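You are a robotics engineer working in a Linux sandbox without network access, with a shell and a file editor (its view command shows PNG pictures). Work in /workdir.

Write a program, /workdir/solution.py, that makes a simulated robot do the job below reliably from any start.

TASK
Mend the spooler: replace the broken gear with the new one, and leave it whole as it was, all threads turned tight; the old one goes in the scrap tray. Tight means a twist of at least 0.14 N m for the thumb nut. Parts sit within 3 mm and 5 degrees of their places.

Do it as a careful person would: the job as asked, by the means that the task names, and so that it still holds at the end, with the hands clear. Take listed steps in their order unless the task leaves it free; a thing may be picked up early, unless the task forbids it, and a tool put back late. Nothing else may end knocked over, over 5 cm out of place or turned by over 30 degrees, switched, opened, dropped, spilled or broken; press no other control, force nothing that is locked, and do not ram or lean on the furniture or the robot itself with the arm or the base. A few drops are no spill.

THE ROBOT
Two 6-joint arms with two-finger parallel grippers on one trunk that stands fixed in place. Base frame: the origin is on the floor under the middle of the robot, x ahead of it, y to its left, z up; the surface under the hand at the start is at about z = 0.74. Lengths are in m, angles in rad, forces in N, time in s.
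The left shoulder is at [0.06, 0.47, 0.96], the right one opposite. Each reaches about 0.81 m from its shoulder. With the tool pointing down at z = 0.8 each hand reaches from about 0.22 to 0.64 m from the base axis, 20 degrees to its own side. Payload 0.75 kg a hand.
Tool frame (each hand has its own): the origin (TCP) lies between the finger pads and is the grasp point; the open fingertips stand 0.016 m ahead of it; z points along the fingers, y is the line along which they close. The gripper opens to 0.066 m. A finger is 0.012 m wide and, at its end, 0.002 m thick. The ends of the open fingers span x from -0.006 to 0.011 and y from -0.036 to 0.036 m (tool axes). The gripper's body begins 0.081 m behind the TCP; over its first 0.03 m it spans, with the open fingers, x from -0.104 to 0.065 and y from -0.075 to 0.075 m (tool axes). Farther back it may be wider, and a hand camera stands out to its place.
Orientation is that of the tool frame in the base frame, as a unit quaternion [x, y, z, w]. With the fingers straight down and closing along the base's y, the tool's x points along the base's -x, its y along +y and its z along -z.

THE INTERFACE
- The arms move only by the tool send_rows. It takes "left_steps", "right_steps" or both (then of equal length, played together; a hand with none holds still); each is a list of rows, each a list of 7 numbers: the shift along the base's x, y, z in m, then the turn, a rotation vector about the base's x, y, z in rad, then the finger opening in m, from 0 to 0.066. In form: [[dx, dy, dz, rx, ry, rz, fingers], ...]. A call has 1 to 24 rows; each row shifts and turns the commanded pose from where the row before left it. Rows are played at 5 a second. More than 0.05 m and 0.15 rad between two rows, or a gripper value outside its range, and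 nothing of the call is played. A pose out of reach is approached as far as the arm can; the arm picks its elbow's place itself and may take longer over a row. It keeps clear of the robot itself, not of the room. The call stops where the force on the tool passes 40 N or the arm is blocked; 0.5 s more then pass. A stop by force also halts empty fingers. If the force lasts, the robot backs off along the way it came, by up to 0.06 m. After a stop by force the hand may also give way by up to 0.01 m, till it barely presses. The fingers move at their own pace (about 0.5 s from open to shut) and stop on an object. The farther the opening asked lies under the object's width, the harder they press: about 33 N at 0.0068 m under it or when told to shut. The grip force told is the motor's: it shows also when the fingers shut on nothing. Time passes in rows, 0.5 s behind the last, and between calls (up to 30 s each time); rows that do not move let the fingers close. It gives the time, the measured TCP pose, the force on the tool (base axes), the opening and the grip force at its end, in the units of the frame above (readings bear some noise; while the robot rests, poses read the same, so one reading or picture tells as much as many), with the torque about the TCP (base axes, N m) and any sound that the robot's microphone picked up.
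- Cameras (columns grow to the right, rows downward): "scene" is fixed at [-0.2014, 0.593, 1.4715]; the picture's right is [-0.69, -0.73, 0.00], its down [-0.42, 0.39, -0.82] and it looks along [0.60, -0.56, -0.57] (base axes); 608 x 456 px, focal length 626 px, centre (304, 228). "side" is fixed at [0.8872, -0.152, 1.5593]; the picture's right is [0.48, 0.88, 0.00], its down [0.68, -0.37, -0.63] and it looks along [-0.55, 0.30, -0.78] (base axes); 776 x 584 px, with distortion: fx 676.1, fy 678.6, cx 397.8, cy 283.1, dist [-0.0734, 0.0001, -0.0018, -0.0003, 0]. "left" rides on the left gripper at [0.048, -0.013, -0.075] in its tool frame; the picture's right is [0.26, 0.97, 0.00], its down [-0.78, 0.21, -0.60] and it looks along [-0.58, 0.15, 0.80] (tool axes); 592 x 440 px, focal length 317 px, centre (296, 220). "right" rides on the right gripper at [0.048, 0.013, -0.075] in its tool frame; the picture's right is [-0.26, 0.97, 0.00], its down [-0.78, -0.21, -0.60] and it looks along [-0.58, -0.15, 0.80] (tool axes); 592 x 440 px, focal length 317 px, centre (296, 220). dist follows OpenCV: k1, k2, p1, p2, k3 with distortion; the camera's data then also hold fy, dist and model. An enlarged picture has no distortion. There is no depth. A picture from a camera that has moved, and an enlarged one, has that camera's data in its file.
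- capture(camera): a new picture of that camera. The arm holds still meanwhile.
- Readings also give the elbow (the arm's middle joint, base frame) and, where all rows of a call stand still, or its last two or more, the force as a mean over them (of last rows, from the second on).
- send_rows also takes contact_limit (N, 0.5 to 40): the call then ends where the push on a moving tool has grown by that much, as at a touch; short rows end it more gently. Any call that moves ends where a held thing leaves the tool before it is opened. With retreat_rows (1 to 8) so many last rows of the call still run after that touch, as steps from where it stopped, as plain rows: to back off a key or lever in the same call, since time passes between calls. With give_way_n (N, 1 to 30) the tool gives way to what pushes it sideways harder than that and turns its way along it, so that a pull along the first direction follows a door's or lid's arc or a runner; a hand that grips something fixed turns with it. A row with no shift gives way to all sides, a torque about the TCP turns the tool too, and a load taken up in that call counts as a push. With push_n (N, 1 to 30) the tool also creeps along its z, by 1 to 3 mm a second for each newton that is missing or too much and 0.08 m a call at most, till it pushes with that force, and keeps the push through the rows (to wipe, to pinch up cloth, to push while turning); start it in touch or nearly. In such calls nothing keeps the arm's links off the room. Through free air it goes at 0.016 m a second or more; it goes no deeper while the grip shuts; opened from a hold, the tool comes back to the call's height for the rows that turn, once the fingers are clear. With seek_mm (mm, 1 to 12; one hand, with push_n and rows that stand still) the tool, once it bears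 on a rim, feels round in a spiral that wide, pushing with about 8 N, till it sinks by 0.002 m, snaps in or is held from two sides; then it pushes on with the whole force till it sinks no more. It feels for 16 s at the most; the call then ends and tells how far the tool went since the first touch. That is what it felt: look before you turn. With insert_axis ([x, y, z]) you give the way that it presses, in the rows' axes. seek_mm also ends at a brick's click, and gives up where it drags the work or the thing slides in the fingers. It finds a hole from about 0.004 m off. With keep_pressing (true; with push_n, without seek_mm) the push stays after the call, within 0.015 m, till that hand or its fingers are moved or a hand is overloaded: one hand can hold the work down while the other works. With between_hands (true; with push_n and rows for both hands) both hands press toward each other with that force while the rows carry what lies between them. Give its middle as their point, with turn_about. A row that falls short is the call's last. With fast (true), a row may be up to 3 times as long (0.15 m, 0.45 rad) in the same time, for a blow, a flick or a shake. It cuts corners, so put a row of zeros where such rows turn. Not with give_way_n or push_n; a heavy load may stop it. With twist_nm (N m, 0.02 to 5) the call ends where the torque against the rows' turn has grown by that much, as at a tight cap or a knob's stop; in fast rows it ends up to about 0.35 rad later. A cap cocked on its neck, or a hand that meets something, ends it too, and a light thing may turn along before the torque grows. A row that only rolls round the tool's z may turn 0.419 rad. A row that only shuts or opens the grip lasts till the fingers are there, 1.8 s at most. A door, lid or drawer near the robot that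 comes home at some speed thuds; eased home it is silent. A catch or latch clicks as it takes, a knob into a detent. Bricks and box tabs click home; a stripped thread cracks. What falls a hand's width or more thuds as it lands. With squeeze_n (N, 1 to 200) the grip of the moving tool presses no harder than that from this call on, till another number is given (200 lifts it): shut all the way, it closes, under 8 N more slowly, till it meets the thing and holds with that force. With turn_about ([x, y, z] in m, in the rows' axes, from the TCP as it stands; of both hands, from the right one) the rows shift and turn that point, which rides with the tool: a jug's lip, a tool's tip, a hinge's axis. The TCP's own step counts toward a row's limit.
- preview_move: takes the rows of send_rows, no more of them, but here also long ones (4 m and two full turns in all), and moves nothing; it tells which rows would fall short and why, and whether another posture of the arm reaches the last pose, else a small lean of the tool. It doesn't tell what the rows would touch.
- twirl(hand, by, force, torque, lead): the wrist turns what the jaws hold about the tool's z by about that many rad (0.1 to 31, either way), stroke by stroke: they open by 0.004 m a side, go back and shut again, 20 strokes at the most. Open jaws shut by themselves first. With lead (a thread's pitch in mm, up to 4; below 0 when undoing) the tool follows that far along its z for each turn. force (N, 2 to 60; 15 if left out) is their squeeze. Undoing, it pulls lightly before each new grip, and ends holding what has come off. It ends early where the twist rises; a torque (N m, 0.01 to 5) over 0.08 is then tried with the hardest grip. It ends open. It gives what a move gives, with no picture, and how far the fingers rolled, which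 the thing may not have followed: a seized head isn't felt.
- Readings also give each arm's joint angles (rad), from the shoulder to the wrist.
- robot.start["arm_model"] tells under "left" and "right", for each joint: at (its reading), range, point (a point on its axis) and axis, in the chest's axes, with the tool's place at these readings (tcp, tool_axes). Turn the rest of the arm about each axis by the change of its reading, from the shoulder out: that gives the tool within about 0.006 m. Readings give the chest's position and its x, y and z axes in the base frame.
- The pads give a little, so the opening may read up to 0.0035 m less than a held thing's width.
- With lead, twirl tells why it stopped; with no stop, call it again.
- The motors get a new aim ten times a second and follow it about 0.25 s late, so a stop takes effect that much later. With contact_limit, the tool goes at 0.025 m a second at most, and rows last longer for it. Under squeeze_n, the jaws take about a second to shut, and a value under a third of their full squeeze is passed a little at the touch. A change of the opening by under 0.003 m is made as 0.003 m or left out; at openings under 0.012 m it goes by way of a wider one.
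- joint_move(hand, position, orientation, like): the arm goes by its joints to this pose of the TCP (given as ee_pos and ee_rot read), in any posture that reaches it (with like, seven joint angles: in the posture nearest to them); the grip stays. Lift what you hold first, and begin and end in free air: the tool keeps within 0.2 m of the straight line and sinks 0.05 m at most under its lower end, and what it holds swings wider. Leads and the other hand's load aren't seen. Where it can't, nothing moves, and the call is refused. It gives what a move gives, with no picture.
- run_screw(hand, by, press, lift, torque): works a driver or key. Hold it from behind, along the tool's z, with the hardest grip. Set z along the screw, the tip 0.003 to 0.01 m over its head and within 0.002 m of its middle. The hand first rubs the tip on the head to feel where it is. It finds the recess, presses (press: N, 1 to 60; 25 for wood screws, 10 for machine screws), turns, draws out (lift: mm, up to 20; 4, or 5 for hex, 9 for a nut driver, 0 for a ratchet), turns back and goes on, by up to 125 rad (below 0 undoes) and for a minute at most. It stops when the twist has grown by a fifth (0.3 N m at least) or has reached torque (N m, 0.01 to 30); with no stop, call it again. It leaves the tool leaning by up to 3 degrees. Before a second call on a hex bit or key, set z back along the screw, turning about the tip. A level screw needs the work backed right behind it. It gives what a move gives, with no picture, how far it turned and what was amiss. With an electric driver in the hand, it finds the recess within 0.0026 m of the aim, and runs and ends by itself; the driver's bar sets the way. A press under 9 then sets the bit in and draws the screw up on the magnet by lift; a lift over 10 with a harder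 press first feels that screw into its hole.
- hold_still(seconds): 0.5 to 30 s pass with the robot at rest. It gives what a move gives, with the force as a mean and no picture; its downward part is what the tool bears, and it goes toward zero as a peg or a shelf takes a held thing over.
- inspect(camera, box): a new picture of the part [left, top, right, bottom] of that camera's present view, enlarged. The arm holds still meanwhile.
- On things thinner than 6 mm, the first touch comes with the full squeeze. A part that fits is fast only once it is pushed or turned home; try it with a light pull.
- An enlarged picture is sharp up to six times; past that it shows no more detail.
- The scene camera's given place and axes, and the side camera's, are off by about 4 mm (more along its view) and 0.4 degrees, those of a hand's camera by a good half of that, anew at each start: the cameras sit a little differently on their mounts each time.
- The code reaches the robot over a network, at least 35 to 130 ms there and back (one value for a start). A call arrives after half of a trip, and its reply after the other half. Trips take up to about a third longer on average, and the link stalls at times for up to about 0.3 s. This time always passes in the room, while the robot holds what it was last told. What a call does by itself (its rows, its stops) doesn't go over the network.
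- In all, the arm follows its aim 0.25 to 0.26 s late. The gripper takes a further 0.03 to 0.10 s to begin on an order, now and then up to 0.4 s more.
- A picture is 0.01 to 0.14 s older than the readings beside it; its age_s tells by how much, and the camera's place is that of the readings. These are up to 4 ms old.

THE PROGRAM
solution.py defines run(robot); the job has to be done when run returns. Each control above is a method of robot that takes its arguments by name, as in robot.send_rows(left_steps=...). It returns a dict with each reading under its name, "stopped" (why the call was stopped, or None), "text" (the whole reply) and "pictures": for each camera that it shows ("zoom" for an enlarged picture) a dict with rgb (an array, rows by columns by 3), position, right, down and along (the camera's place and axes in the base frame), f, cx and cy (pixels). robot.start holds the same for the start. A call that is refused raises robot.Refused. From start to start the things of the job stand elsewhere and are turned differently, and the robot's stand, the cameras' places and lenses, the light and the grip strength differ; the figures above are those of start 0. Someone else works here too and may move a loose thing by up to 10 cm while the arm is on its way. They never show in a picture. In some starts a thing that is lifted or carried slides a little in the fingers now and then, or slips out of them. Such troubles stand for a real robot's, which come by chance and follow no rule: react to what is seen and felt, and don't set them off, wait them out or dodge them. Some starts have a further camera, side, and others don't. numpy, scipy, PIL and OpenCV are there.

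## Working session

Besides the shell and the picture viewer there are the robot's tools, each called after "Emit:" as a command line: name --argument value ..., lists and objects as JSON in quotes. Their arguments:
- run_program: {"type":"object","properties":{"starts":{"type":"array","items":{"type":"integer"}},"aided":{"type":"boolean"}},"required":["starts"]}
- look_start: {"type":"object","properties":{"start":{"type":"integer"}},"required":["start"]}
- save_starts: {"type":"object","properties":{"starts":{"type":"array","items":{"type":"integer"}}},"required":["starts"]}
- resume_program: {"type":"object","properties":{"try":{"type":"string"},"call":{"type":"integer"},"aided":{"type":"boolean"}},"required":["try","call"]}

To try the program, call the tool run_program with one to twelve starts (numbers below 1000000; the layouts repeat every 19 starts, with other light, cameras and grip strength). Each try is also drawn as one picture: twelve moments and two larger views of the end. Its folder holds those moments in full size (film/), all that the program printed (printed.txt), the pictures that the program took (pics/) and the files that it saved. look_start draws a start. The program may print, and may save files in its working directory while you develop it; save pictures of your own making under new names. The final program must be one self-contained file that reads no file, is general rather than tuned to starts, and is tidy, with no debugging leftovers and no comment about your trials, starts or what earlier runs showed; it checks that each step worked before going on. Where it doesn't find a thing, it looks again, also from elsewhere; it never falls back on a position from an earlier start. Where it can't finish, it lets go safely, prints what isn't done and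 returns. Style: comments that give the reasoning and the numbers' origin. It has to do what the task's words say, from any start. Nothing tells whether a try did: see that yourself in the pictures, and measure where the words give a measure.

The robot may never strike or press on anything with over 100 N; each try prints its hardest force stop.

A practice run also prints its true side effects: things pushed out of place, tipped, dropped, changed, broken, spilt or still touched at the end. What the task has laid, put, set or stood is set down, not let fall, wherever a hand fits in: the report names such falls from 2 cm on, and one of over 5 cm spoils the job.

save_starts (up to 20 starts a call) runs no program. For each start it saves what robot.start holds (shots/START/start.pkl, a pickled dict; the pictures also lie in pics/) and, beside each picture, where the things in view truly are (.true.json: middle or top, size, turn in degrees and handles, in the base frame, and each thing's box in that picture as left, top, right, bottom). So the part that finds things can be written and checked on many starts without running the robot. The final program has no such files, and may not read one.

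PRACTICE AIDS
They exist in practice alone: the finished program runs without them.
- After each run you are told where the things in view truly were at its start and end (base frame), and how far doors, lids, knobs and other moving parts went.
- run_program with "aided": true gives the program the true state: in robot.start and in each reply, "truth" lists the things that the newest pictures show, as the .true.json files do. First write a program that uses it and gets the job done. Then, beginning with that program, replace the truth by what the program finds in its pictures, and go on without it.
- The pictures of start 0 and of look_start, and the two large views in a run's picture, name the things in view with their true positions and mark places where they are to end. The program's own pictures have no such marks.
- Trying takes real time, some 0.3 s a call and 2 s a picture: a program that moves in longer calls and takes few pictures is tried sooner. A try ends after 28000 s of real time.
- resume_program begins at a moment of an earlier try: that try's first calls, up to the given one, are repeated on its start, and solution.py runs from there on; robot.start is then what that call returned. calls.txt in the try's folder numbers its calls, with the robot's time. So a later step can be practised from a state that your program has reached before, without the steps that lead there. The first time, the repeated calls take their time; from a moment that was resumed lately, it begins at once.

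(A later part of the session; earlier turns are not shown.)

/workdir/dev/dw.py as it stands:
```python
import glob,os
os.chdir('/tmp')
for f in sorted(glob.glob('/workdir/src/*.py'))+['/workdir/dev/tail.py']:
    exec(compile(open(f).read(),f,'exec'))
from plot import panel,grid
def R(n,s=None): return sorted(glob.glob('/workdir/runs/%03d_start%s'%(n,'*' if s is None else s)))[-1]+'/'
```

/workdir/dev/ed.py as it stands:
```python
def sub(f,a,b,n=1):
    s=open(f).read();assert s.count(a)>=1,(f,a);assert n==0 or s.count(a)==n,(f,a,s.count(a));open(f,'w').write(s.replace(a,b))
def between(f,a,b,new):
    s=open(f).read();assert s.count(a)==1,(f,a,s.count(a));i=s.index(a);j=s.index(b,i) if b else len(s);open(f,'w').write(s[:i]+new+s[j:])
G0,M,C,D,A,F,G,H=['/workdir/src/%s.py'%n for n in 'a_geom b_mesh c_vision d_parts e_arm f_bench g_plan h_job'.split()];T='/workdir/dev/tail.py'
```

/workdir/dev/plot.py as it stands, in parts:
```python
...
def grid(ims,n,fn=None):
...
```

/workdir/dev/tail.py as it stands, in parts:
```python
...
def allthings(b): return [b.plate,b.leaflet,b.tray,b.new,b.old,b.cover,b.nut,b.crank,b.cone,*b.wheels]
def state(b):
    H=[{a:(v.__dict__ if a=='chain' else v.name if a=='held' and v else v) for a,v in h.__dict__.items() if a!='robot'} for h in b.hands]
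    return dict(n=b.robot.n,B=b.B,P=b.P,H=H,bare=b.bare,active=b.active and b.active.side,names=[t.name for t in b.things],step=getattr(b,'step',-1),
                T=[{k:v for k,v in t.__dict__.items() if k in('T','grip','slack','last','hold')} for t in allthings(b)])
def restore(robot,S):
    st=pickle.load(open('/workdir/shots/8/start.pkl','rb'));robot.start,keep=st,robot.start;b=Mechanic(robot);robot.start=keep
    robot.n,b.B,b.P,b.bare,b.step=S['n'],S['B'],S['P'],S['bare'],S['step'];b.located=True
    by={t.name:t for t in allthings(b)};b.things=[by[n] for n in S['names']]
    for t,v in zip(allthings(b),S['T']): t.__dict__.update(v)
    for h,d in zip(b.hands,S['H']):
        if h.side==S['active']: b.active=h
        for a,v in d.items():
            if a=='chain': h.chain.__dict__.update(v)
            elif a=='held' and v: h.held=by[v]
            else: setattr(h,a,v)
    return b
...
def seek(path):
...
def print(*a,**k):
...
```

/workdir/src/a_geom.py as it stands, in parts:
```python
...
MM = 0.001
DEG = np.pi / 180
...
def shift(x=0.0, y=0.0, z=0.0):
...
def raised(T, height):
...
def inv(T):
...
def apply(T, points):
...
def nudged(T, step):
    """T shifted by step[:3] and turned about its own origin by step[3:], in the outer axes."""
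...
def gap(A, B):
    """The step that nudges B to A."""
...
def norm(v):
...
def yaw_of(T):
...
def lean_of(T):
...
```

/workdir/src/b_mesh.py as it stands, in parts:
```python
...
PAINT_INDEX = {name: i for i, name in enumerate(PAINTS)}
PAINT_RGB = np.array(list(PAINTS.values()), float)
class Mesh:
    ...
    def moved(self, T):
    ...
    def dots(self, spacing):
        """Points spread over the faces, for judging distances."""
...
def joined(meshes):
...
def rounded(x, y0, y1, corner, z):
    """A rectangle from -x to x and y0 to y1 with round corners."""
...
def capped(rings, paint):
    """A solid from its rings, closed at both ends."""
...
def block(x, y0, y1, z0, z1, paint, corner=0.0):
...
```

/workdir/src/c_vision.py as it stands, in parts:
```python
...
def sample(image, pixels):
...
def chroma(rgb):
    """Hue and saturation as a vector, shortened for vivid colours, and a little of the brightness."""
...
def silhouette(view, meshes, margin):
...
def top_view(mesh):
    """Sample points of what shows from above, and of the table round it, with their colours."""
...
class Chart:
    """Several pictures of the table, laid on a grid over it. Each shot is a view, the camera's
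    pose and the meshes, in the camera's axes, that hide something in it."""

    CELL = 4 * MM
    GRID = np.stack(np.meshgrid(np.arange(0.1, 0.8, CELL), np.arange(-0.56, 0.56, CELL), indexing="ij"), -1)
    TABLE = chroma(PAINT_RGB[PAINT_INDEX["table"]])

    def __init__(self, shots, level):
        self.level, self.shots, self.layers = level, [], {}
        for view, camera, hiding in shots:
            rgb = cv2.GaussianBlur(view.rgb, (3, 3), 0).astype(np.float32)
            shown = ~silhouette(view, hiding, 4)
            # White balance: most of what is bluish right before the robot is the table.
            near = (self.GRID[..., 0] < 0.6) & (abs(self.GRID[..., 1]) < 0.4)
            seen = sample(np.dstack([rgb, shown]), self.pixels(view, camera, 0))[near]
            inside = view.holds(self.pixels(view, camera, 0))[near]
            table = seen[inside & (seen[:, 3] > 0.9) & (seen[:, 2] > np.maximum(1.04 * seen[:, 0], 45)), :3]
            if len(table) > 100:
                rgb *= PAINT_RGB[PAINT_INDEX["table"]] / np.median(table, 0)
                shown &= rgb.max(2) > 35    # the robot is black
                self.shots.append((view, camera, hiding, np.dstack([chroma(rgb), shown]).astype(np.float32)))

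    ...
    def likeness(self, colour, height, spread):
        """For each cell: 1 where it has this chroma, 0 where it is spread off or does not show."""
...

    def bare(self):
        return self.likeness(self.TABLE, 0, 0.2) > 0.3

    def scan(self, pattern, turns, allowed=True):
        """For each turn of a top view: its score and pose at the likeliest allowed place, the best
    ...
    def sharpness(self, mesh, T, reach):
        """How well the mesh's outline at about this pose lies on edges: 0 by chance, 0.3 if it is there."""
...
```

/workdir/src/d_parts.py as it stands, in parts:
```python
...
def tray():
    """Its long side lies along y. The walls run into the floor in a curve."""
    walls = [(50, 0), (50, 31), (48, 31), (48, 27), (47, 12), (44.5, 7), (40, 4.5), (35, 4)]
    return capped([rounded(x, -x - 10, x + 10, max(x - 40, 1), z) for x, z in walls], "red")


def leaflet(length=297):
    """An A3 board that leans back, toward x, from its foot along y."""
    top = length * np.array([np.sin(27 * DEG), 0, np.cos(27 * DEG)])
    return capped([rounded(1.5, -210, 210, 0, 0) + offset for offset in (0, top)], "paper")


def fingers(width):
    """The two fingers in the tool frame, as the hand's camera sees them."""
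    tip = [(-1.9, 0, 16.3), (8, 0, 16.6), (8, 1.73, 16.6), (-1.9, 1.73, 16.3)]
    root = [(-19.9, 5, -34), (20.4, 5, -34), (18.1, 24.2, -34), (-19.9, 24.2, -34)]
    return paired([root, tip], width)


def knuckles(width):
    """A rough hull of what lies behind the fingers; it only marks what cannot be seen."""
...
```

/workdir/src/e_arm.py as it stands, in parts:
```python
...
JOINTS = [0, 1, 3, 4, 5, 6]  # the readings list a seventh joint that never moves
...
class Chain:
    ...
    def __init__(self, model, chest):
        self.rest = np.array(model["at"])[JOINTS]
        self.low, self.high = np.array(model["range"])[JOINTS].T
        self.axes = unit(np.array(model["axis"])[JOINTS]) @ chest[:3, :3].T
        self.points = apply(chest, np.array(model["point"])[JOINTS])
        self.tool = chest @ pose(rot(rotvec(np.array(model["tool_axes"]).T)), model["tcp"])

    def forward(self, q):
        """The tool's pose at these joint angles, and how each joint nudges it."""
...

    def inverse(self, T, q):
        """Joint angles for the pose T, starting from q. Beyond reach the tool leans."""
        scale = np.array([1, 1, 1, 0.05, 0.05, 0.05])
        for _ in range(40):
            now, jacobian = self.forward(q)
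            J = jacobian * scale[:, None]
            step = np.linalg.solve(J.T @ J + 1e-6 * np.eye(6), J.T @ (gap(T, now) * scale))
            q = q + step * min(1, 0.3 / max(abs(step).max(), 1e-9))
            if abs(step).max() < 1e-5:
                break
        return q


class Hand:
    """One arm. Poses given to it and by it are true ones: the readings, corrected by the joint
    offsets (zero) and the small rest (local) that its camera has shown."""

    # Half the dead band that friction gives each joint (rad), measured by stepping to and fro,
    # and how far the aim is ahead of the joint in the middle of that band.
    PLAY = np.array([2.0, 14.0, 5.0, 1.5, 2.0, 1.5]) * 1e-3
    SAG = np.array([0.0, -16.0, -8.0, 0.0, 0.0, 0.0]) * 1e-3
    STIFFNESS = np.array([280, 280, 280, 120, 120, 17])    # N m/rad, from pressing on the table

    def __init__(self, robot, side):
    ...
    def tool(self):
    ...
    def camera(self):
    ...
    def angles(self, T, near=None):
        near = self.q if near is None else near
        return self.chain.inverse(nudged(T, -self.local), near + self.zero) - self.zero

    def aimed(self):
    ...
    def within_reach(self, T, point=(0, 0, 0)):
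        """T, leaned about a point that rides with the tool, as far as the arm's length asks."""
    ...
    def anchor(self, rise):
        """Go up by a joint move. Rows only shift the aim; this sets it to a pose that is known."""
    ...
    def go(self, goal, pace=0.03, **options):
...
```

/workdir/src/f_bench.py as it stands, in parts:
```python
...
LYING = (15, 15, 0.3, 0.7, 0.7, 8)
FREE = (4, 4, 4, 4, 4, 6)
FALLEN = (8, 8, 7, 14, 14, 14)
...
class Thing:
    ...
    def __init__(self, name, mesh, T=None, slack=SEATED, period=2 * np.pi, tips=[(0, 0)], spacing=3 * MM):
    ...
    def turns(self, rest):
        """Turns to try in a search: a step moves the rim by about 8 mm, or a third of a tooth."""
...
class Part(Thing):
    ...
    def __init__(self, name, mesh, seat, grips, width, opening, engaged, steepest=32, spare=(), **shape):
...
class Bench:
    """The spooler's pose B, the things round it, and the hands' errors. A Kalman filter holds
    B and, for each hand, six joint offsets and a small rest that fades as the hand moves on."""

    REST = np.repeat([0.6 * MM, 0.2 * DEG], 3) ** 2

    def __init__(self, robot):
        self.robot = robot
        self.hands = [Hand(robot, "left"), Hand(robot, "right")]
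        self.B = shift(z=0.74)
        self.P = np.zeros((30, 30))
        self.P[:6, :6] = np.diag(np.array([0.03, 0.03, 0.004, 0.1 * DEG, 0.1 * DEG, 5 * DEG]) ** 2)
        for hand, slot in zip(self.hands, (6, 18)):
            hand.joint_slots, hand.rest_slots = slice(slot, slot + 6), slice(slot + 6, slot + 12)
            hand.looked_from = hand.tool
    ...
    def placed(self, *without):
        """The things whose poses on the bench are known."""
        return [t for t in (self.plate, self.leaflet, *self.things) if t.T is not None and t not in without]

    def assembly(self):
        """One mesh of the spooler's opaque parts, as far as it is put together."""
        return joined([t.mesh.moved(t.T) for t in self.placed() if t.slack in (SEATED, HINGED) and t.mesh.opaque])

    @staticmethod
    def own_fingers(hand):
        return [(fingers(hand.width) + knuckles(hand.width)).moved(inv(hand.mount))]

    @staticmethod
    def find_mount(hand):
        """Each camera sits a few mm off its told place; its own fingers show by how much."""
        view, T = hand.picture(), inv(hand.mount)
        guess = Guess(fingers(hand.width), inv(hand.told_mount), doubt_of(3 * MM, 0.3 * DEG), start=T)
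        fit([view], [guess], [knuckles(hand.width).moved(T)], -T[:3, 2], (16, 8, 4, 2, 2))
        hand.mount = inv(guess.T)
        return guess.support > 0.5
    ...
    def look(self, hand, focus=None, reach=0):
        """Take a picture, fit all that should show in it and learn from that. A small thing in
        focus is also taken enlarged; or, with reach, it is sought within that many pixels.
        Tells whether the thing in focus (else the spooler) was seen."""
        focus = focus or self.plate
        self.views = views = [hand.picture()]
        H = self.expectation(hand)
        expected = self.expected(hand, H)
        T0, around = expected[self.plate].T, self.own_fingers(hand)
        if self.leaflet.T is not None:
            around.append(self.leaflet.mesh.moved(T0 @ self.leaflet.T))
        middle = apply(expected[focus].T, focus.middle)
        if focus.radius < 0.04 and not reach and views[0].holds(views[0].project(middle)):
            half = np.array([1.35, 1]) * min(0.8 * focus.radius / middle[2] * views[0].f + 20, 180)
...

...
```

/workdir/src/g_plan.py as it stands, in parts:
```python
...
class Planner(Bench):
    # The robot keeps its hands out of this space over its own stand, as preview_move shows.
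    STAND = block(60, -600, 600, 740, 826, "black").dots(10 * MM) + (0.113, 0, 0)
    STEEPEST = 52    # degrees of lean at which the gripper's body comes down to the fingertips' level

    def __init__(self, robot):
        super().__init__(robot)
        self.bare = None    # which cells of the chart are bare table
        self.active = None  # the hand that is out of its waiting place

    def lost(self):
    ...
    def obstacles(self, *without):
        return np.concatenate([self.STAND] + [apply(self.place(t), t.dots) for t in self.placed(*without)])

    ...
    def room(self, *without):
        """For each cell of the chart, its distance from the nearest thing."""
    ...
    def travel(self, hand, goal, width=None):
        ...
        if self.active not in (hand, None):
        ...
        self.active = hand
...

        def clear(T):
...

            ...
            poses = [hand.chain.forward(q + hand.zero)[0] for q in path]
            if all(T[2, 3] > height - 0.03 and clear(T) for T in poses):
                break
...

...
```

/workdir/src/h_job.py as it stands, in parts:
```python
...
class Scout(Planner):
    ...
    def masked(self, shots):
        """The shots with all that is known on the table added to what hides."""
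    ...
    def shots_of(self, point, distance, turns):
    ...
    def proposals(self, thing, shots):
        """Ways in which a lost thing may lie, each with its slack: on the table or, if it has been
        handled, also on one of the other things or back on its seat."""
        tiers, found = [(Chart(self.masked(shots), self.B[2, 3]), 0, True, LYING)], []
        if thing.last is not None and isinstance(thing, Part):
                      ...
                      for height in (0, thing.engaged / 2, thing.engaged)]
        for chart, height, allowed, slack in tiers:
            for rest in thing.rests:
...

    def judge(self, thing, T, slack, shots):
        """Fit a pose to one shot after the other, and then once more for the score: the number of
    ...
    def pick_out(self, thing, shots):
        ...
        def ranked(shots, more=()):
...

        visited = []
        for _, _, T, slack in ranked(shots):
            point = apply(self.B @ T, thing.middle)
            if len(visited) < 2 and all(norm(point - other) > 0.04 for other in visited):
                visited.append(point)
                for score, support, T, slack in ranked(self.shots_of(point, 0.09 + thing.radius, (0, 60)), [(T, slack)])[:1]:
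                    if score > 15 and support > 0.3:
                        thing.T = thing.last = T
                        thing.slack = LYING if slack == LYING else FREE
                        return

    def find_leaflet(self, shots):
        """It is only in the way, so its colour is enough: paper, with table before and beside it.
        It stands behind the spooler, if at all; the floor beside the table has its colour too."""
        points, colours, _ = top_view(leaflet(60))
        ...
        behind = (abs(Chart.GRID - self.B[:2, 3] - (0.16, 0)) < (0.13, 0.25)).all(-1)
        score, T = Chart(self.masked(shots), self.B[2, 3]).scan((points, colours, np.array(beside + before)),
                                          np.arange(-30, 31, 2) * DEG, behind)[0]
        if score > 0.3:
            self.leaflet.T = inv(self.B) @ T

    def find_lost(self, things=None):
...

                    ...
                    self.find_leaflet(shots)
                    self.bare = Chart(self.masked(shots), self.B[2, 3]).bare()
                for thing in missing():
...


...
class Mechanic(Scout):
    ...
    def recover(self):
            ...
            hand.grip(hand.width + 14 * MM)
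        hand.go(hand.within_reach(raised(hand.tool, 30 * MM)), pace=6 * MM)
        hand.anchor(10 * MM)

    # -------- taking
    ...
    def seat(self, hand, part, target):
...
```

```bash
cd /workdir && cat > /tmp/e.py <<'E'
from ed import *
sub(D,'''    walls = [(50, 0), (50, 31), (48, 31), (48, 27), (47, 12), (44.5, 7), (40, 4.5), (35, 4)]
''','''    walls = [(50, 0), (50, 31), (48, 31), (48, 27), (47, 12), (44.8, 7.5), (41, 4.8), (35, 4)]
''')
between(D,'def leaflet(','def fingers(','''def leaflet(length=297):
    """An A3 board that leans back, toward x, from its foot along y. It is built of tiles, since a
    face that reaches behind the camera is not drawn."""
    top = length * np.array([np.sin(27 * DEG), 0, np.cos(27 * DEG)])
    return joined([capped([rounded(1.5, y, y + 70, 0, 0) + top * k / 5 for k in range(6)], "paper")
                   for y in range(-210, 210, 70)])


def stand():
    """The robot's own stand in the base frame: the space that preview_move keeps the hands out of."""
    return joined([block(60, y, y + 100, 740, 826, "black") for y in range(-600, 600, 100)]).moved(shift(x=0.113))


''')
sub(F,'''    REST = np.repeat([0.6 * MM, 0.2 * DEG], 3) ** 2
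''','''    REST = np.repeat([0.6 * MM, 0.2 * DEG], 3) ** 2
    STAND = stand()
''')
sub(F,'''    @staticmethod
    def own_fingers(hand):
        return [(fingers(hand.width) + knuckles(hand.width)).moved(inv(hand.mount))]
''','''    def own_body(self, hand):
        """What this hand's camera sees of the robot."""
        gripper = fingers(hand.width) + knuckles(hand.width)
        return [gripper.moved(inv(hand.mount)), self.STAND.moved(inv(hand.camera))]
''')
sub(F,'self.own_fingers(hand)','self.own_body(hand)')
sub(H,'self.own_fingers(hand)','self.own_body(hand)',2)
sub(G,'''    # The robot keeps its hands out of this space over its own stand, as preview_move shows.
    STAND = block(60, -600, 600, 740, 826, "black").dots(10 * MM) + (0.113, 0, 0)
''','''    STAND_DOTS = Bench.STAND.dots(10 * MM)
''')
sub(G,'np.concatenate([self.STAND] +','np.concatenate([self.STAND_DOTS] +')
sub(G,'''        self.bare = None    # which cells of the chart are bare table
''','''        self.bare = None    # which cells of the chart are bare table
        self.top = None     # and which are table at all
''')
sub(C,'''    pose and the meshes, in the camera's axes, that hide something in it."""
''','''    pose and the meshes, in the camera's axes, that hide something in it. Where the table's top is
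    given, only what shows against it counts: the floor beside it has the colour of some parts."""
''')
sub(C,'def __init__(self, shots, level):','def __init__(self, shots, level, top=None):')
sub(C,'''            shown = ~silhouette(view, hiding, 4)
''','''            shown = ~silhouette(view, hiding, 4)
            if top is not None:
                rays = view.rays(np.dstack(np.meshgrid(*map(np.arange, view.size)))) @ camera[:3, :3].T
                spots = camera[:2, 3] + rays[..., :2] * (camera[2, 3] - level) / np.maximum(-rays[..., 2:], 1e-3)
                shown &= sample(top, np.clip((spots - self.GRID[0, 0]) / self.CELL, -1, 999)[..., ::-1]) > 0
''')
sub(C,'''    def bare(self):
        return self.likeness(self.TABLE, 0, 0.2) > 0.3
''','''    def table(self):
        """The cells of bare table, and those within the hull of its larger patches."""
        bare = self.likeness(self.TABLE, 0, 0.2) > 0.3
        patches = cv2.findContours(np.uint8(bare), cv2.RETR_EXTERNAL, cv2.CHAIN_APPROX_SIMPLE)[0]
        hull = cv2.convexHull(np.concatenate([p for p in patches if cv2.contourArea(p) > 0.1 * bare.sum()]))
        return bare, cv2.fillConvexPoly(np.zeros(bare.shape, np.uint8), hull, 1)
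''')
sub(H,"self.bare = Chart(self.masked(shots), self.B[2, 3]).bare()","self.bare, self.top = Chart(self.masked(shots), self.B[2, 3]).table()")
between(H,"        tiers, found = [(Chart(self.masked","        for chart, height, allowed, slack in tiers",'''        tiers, found = [(Chart(self.masked(shots), self.B[2, 3], self.top), 0, True, LYING)], []
        if thing.last is not None and isinstance(thing, Part):
            chart, near = Chart(shots, self.B[2, 3], self.top), self.room() < 15 * MM
            tiers += [(chart, height * MM, near, FALLEN) for height in (5, 18, 32)]
            sunk = raised(thing.last, thing.seat[2, 3] - thing.last[2, 3])
            found += [(raised(T, thing.engaged * k / 2), FALLEN) for T in (thing.seat, sunk) for k in range(3)]
''')
between(H,"        visited = []\n","    def find_leaflet",'''        visited = []
        for _, _, T, slack in ranked(shots):
            point = apply(self.B @ T, thing.middle)
            if len(visited) < 2 and all(norm(point - other) > 0.04 for other in visited):
                visited.append(point)
                close = self.shots_of(point, 0.09 + thing.radius, (0, 60))
                for score, support, T, slack in ranked(close, [(T, slack)])[:1]:
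                    # Among the spooler's many edges, a shape that is not there scores up to 50.
                    if support > 0.3 and score > (15 if slack == LYING else 30 if support > 0.5 else 70):
                        thing.T = thing.last = T
                        thing.slack = LYING if slack == LYING else FREE
                        return

''')
sub(H,'''        score, T = Chart(self.masked(shots), self.B[2, 3]).scan((points, colours, np.array(beside + before)),
                                          np.arange(-30, 31, 2) * DEG, behind)[0]
''','''        pattern, turns = (points, colours, np.array(beside + before)), np.arange(-30, 31, 2) * DEG
        score, T = Chart(self.masked(shots), self.B[2, 3]).scan(pattern, turns, behind)[0]
''')
between(A,"    def inverse(self","\n\nclass Hand",'''    def inverse(self, T, q, zero=0.0):
        """Joint readings for the pose T, starting from q; zero is what they lack of the true angles.
        Beyond reach, or where the wrist would bend to within 0.06 rad of its stop, the tool leans."""
        scale = np.array([1, 1, 1, 0.05, 0.05, 0.05])
        for _ in range(40):
            now, jacobian = self.forward(q + zero)
            overbent = max(q[4] - self.high[4] + 0.06, 0)
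            J = np.r_[jacobian * scale[:, None], np.eye(1, 6, 4) * (overbent > 0)]
            step = np.linalg.solve(J.T @ J + 1e-6 * np.eye(6), J.T @ np.r_[gap(T, now) * scale, -overbent])
            q = q + step * min(1, 0.3 / max(abs(step).max(), 1e-9))
            if abs(step).max() < 1e-5:
                break
        return q
''')
sub(A,"        self.low, self.high = np.array(model[\"range\"])[JOINTS].T\n","        self.high = np.array(model[\"range\"])[JOINTS, 1]\n")
sub(A,'''        near = self.q if near is None else near
        return self.chain.inverse(nudged(T, -self.local), near + self.zero) - self.zero
''','''        return self.chain.inverse(nudged(T, -self.local), self.q if near is None else near, self.zero)
''')
sub(G,"if all(T[2, 3] > height - 0.03 and clear(T) for T in poses):","if all(T[2, 3] > lowest - 0.03 and clear(T) for T in poses):")
sub(H,'''        hand.go(hand.within_reach(raised(hand.tool, 30 * MM)), pace=6 * MM)
        hand.anchor(10 * MM)
''','''        rise = 30 * MM if hand.tool[2, 3] < self.B[2, 3] + 0.3 else -30 * MM    # unless it is high up already
        hand.go(hand.within_reach(raised(hand.tool, rise)), pace=6 * MM)
        hand.anchor(10 * MM)
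''')
sub(T,"bare=b.bare,","bare=b.bare,top=b.top,")
sub(T,"    by={t.name:t for t in allthings(b)};b.things","    b.top=S['top'] if 'top' in S or b.bare is None and S.setdefault('top',None) else b.bare is not None and Chart.table(type('X',(),dict(TABLE=0,likeness=lambda s,*a:b.bare*1.))())[1]\n    by={t.name:t for t in allthings(b)};b.things")
E
dev/py /tmp/e.py; cat > /tmp/n.py <<'E'
from dw import *
import glob,sys,time
files=sorted(glob.glob('/workdir/runs/053_start*/seek*%s.pkl'%sys.argv[1]))
for f in files[int(sys.argv[2])::int(sys.argv[3])]:
    b,t,shots,truth=seek(f);t0=time.time()
    if not truth or truth['centre'][2]<.5: continue
    shots=[(v,c,h+[b.STAND.moved(inv(c))]) for v,c,h in shots];m=b.masked(shots)
    J=sorted((b.judge(t,T,s,m) for T,s in b.proposals(t,shots)),key=lambda j:-j[0])
    e=[norm(apply(b.B@j[2],t.middle)-truth['centre'])*1e3 for j in J];good=[j for j,x in zip(J,e) if x<25];bad=[j for j,x in zip(J,e) if x>=25]
    print('R',f[23:-4],len(shots),'good',good and '%.0f/%.2f t%.0f(%s)'%(good[0][0],good[0][1],lean_of(good[0][2])/DEG,truth['tilt']),'bad',bad and '%.0f/%.2f %s'%(bad[0][0],bad[0][1],'LF'[bad[0][3]!=LYING]),'%.0fs'%(time.time()-t0),flush=True)
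E
cp /tmp/n.py dev/seektest.py; (dev/py /tmp/n.py cone 0 2 > /tmp/o1.txt & dev/py /tmp/n.py cone 1 2 > /tmp/o2.txt; wait); cat /tmp/o1.txt /tmp/o2.txt | grep "^R\|Error" | sort | sed 's/^R //; s/seek//; s/_cone//'
```

```text
20/0111 3 good 312/0.77 t102(101) bad 11/0.38 F 7s
20/0116 2 good 230/0.71 t102(101) bad 0/0.00 F 4s
22/0116 3 good 320/0.78 t102(101) bad 6/0.29 F 8s
22/0122 2 good 225/0.68 t102(101) bad -2/0.24 F 7s
23/0119 3 good 307/0.75 t102(101) bad 9/0.31 F 8s
23/0124 2 good 221/0.68 t102(101) bad -11/0.20 F 7s
23/1154 3 good 288/0.75 t102(101) bad 9/0.31 F 8s
23/1160 2 good 230/0.70 t102(101) bad 4/0.28 F 7s
24/0114 3 good 306/0.75 t102(101) bad 4/0.26 F 9s
24/0121 2 good [] bad 21/0.45 F 5s
25/0117 3 good 296/0.73 t102(101) bad 0/0.00 F 7s
25/0122 2 good 216/0.68 t102(101) bad 21/0.43 F 4s
25/1069 3 good 301/0.79 t102(101) bad 0/0.00 F 6s
25/1076 2 good [] bad 0/0.00 F 1s
25/1100 8 good 132/0.71 t102(101) bad 60/0.36 F 16s
25/1105 2 good [] bad 9/0.44 F 7s
25/1112 2 good [] bad 0/0.00 F 2s
25/1137 8 good 155/0.68 t102(101) bad 35/0.31 F 21s
25/1144 2 good [] bad 37/0.36 F 6s
27/0112 3 good [] bad 23/0.61 F 7s
27/0117 2 good -22/0.08 t102(101) bad 0/0.00 F 6s
27/0122 2 good [] bad -0/0.25 L 7s
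27/0146 8 good [] bad 0/0.25 L 17s
27/0169 8 good 154/0.69 t102(101) bad -11/0.19 F 20s
27/0192 8 good [] bad -5/0.21 F 14s
29/0114 3 good 278/0.70 t102(101) bad 21/0.40 F 9s
29/0119 2 good [] bad -10/0.22 F 6s
29/0125 2 good [] bad 3/0.27 F 7s
29/0148 8 good 259/0.78 t102(101) bad 11/0.29 F 18s
29/0155 2 good 195/0.64 t102(101) bad 1/0.26 F 7s
31/0108 3 good 300/0.79 t102(101) bad 10/0.29 F 8s
31/0113 2 good 226/0.68 t102(101) bad 1/0.26 F 6s
31/1087 3 good 242/0.69 t102(101) bad 10/0.34 F 9s
31/1093 2 good [] bad 28/0.49 L 7s
31/1111 3 good [] bad 5/0.31 F 7s
31/1118 2 good 119/0.76 t102(101) bad 4/0.30 F 7s
31/1124 2 good [] bad 3/0.27 F 8s
31/1142 3 good [] bad 4/0.30 F 5s
31/1150 2 good [] bad 11/0.33 F 8s
31/1174 8 good 291/0.85 t102(101) bad -0/0.25 L 17s
31/1198 8 good 248/0.85 t102(101) bad 2/0.26 L 25s
31/1222 8 good 333/0.86 t102(101) bad 43/0.32 L 14s
33/0139 3 good 321/0.83 t37(35) bad -1/0.23 F 8s
33/0144 2 good 221/0.79 t37(35) bad 0/0.00 F 6s
35/0120 3 good 286/0.76 t102(101) bad 5/0.29 F 9s
35/0127 2 good [] bad 1/0.26 F 7s
35/0132 2 good [] bad 0/0.00 F 7s
35/0157 8 good 260/0.84 t102(101) bad -25/0.19 L 17s
35/0163 2 good 214/0.67 t102(101) bad 7/0.34 F 7s
```

```bash
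cd /workdir && cat > /tmp/n.py <<'E'
from dw import *
ims=[];np.set_printoptions(precision=3)
for s,n in((27,'0112'),(27,'0146'),(27,'0192')):
    b,t,shots,truth=seek(R(53,s)+'seek%s_cone.pkl'%n);c=Chart(b.masked(shots),b.B[2,3],b.top);rest=t.rests[2];m=t.mesh.moved(rest)
    pat=top_view(m);r=c.scan(pat,t.turns(rest));near=norm(Chart.GRID-truth['centre'][:2])<.07;r2=c.scan(pat,t.turns(rest),near)
    print(s,truth['centre'],[('%.2f %.2f'%(x,c.sharpness(m,T,6)),T[:2,3],round(yaw_of(T)/DEG)) for x,T in r[:12:3]])
    L=c.likeness(chroma(PAINT_RGB[PAINT_INDEX['white']]),.03,max(norm(chroma(PAINT_RGB[PAINT_INDEX['white']])-Chart.TABLE),.08))
    im=np.dstack([np.clip(L*170+85,0,255),np.clip(L*170+85,0,255),b.top*100]).astype(np.uint8)[::-1,::-1];ims.append(cv2.resize(im,None,fx=2,fy=2,interpolation=0))
grid(ims,3,'/tmp/v.png')
E
dev/py /tmp/n.py | sed 's/array//g'
```

```text
27 [0.348, 0.42, 0.763] [('0.58 -0.01', ([0.324, 0.5  ]), 88), ('0.55 -0.05', ([0.268, 0.472]), -110), ('0.54 -0.05', ([0.184, 0.468]), 118), ('0.53 -0.09', ([0.264, 0.472]), -118)]
27 [0.348, 0.42, 0.763] [('0.53 -0.04', ([0.36 , 0.484]), 96), ('0.51 -0.10', ([0.456, 0.472]), -110), ('0.49 -0.12', ([0.372, 0.468]), 110), ('0.48 -0.01', ([0.176, 0.508]), 73)]
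27 [0.348, 0.42, 0.763] [('0.56 -0.09', ([0.384, 0.484]), 96), ('0.53 -0.09', ([0.476, 0.476]), -103), ('0.50 -0.11', ([0.464, 0.464]), -118), ('0.49 -0.06', ([0.368, 0.492]), 81)]
```

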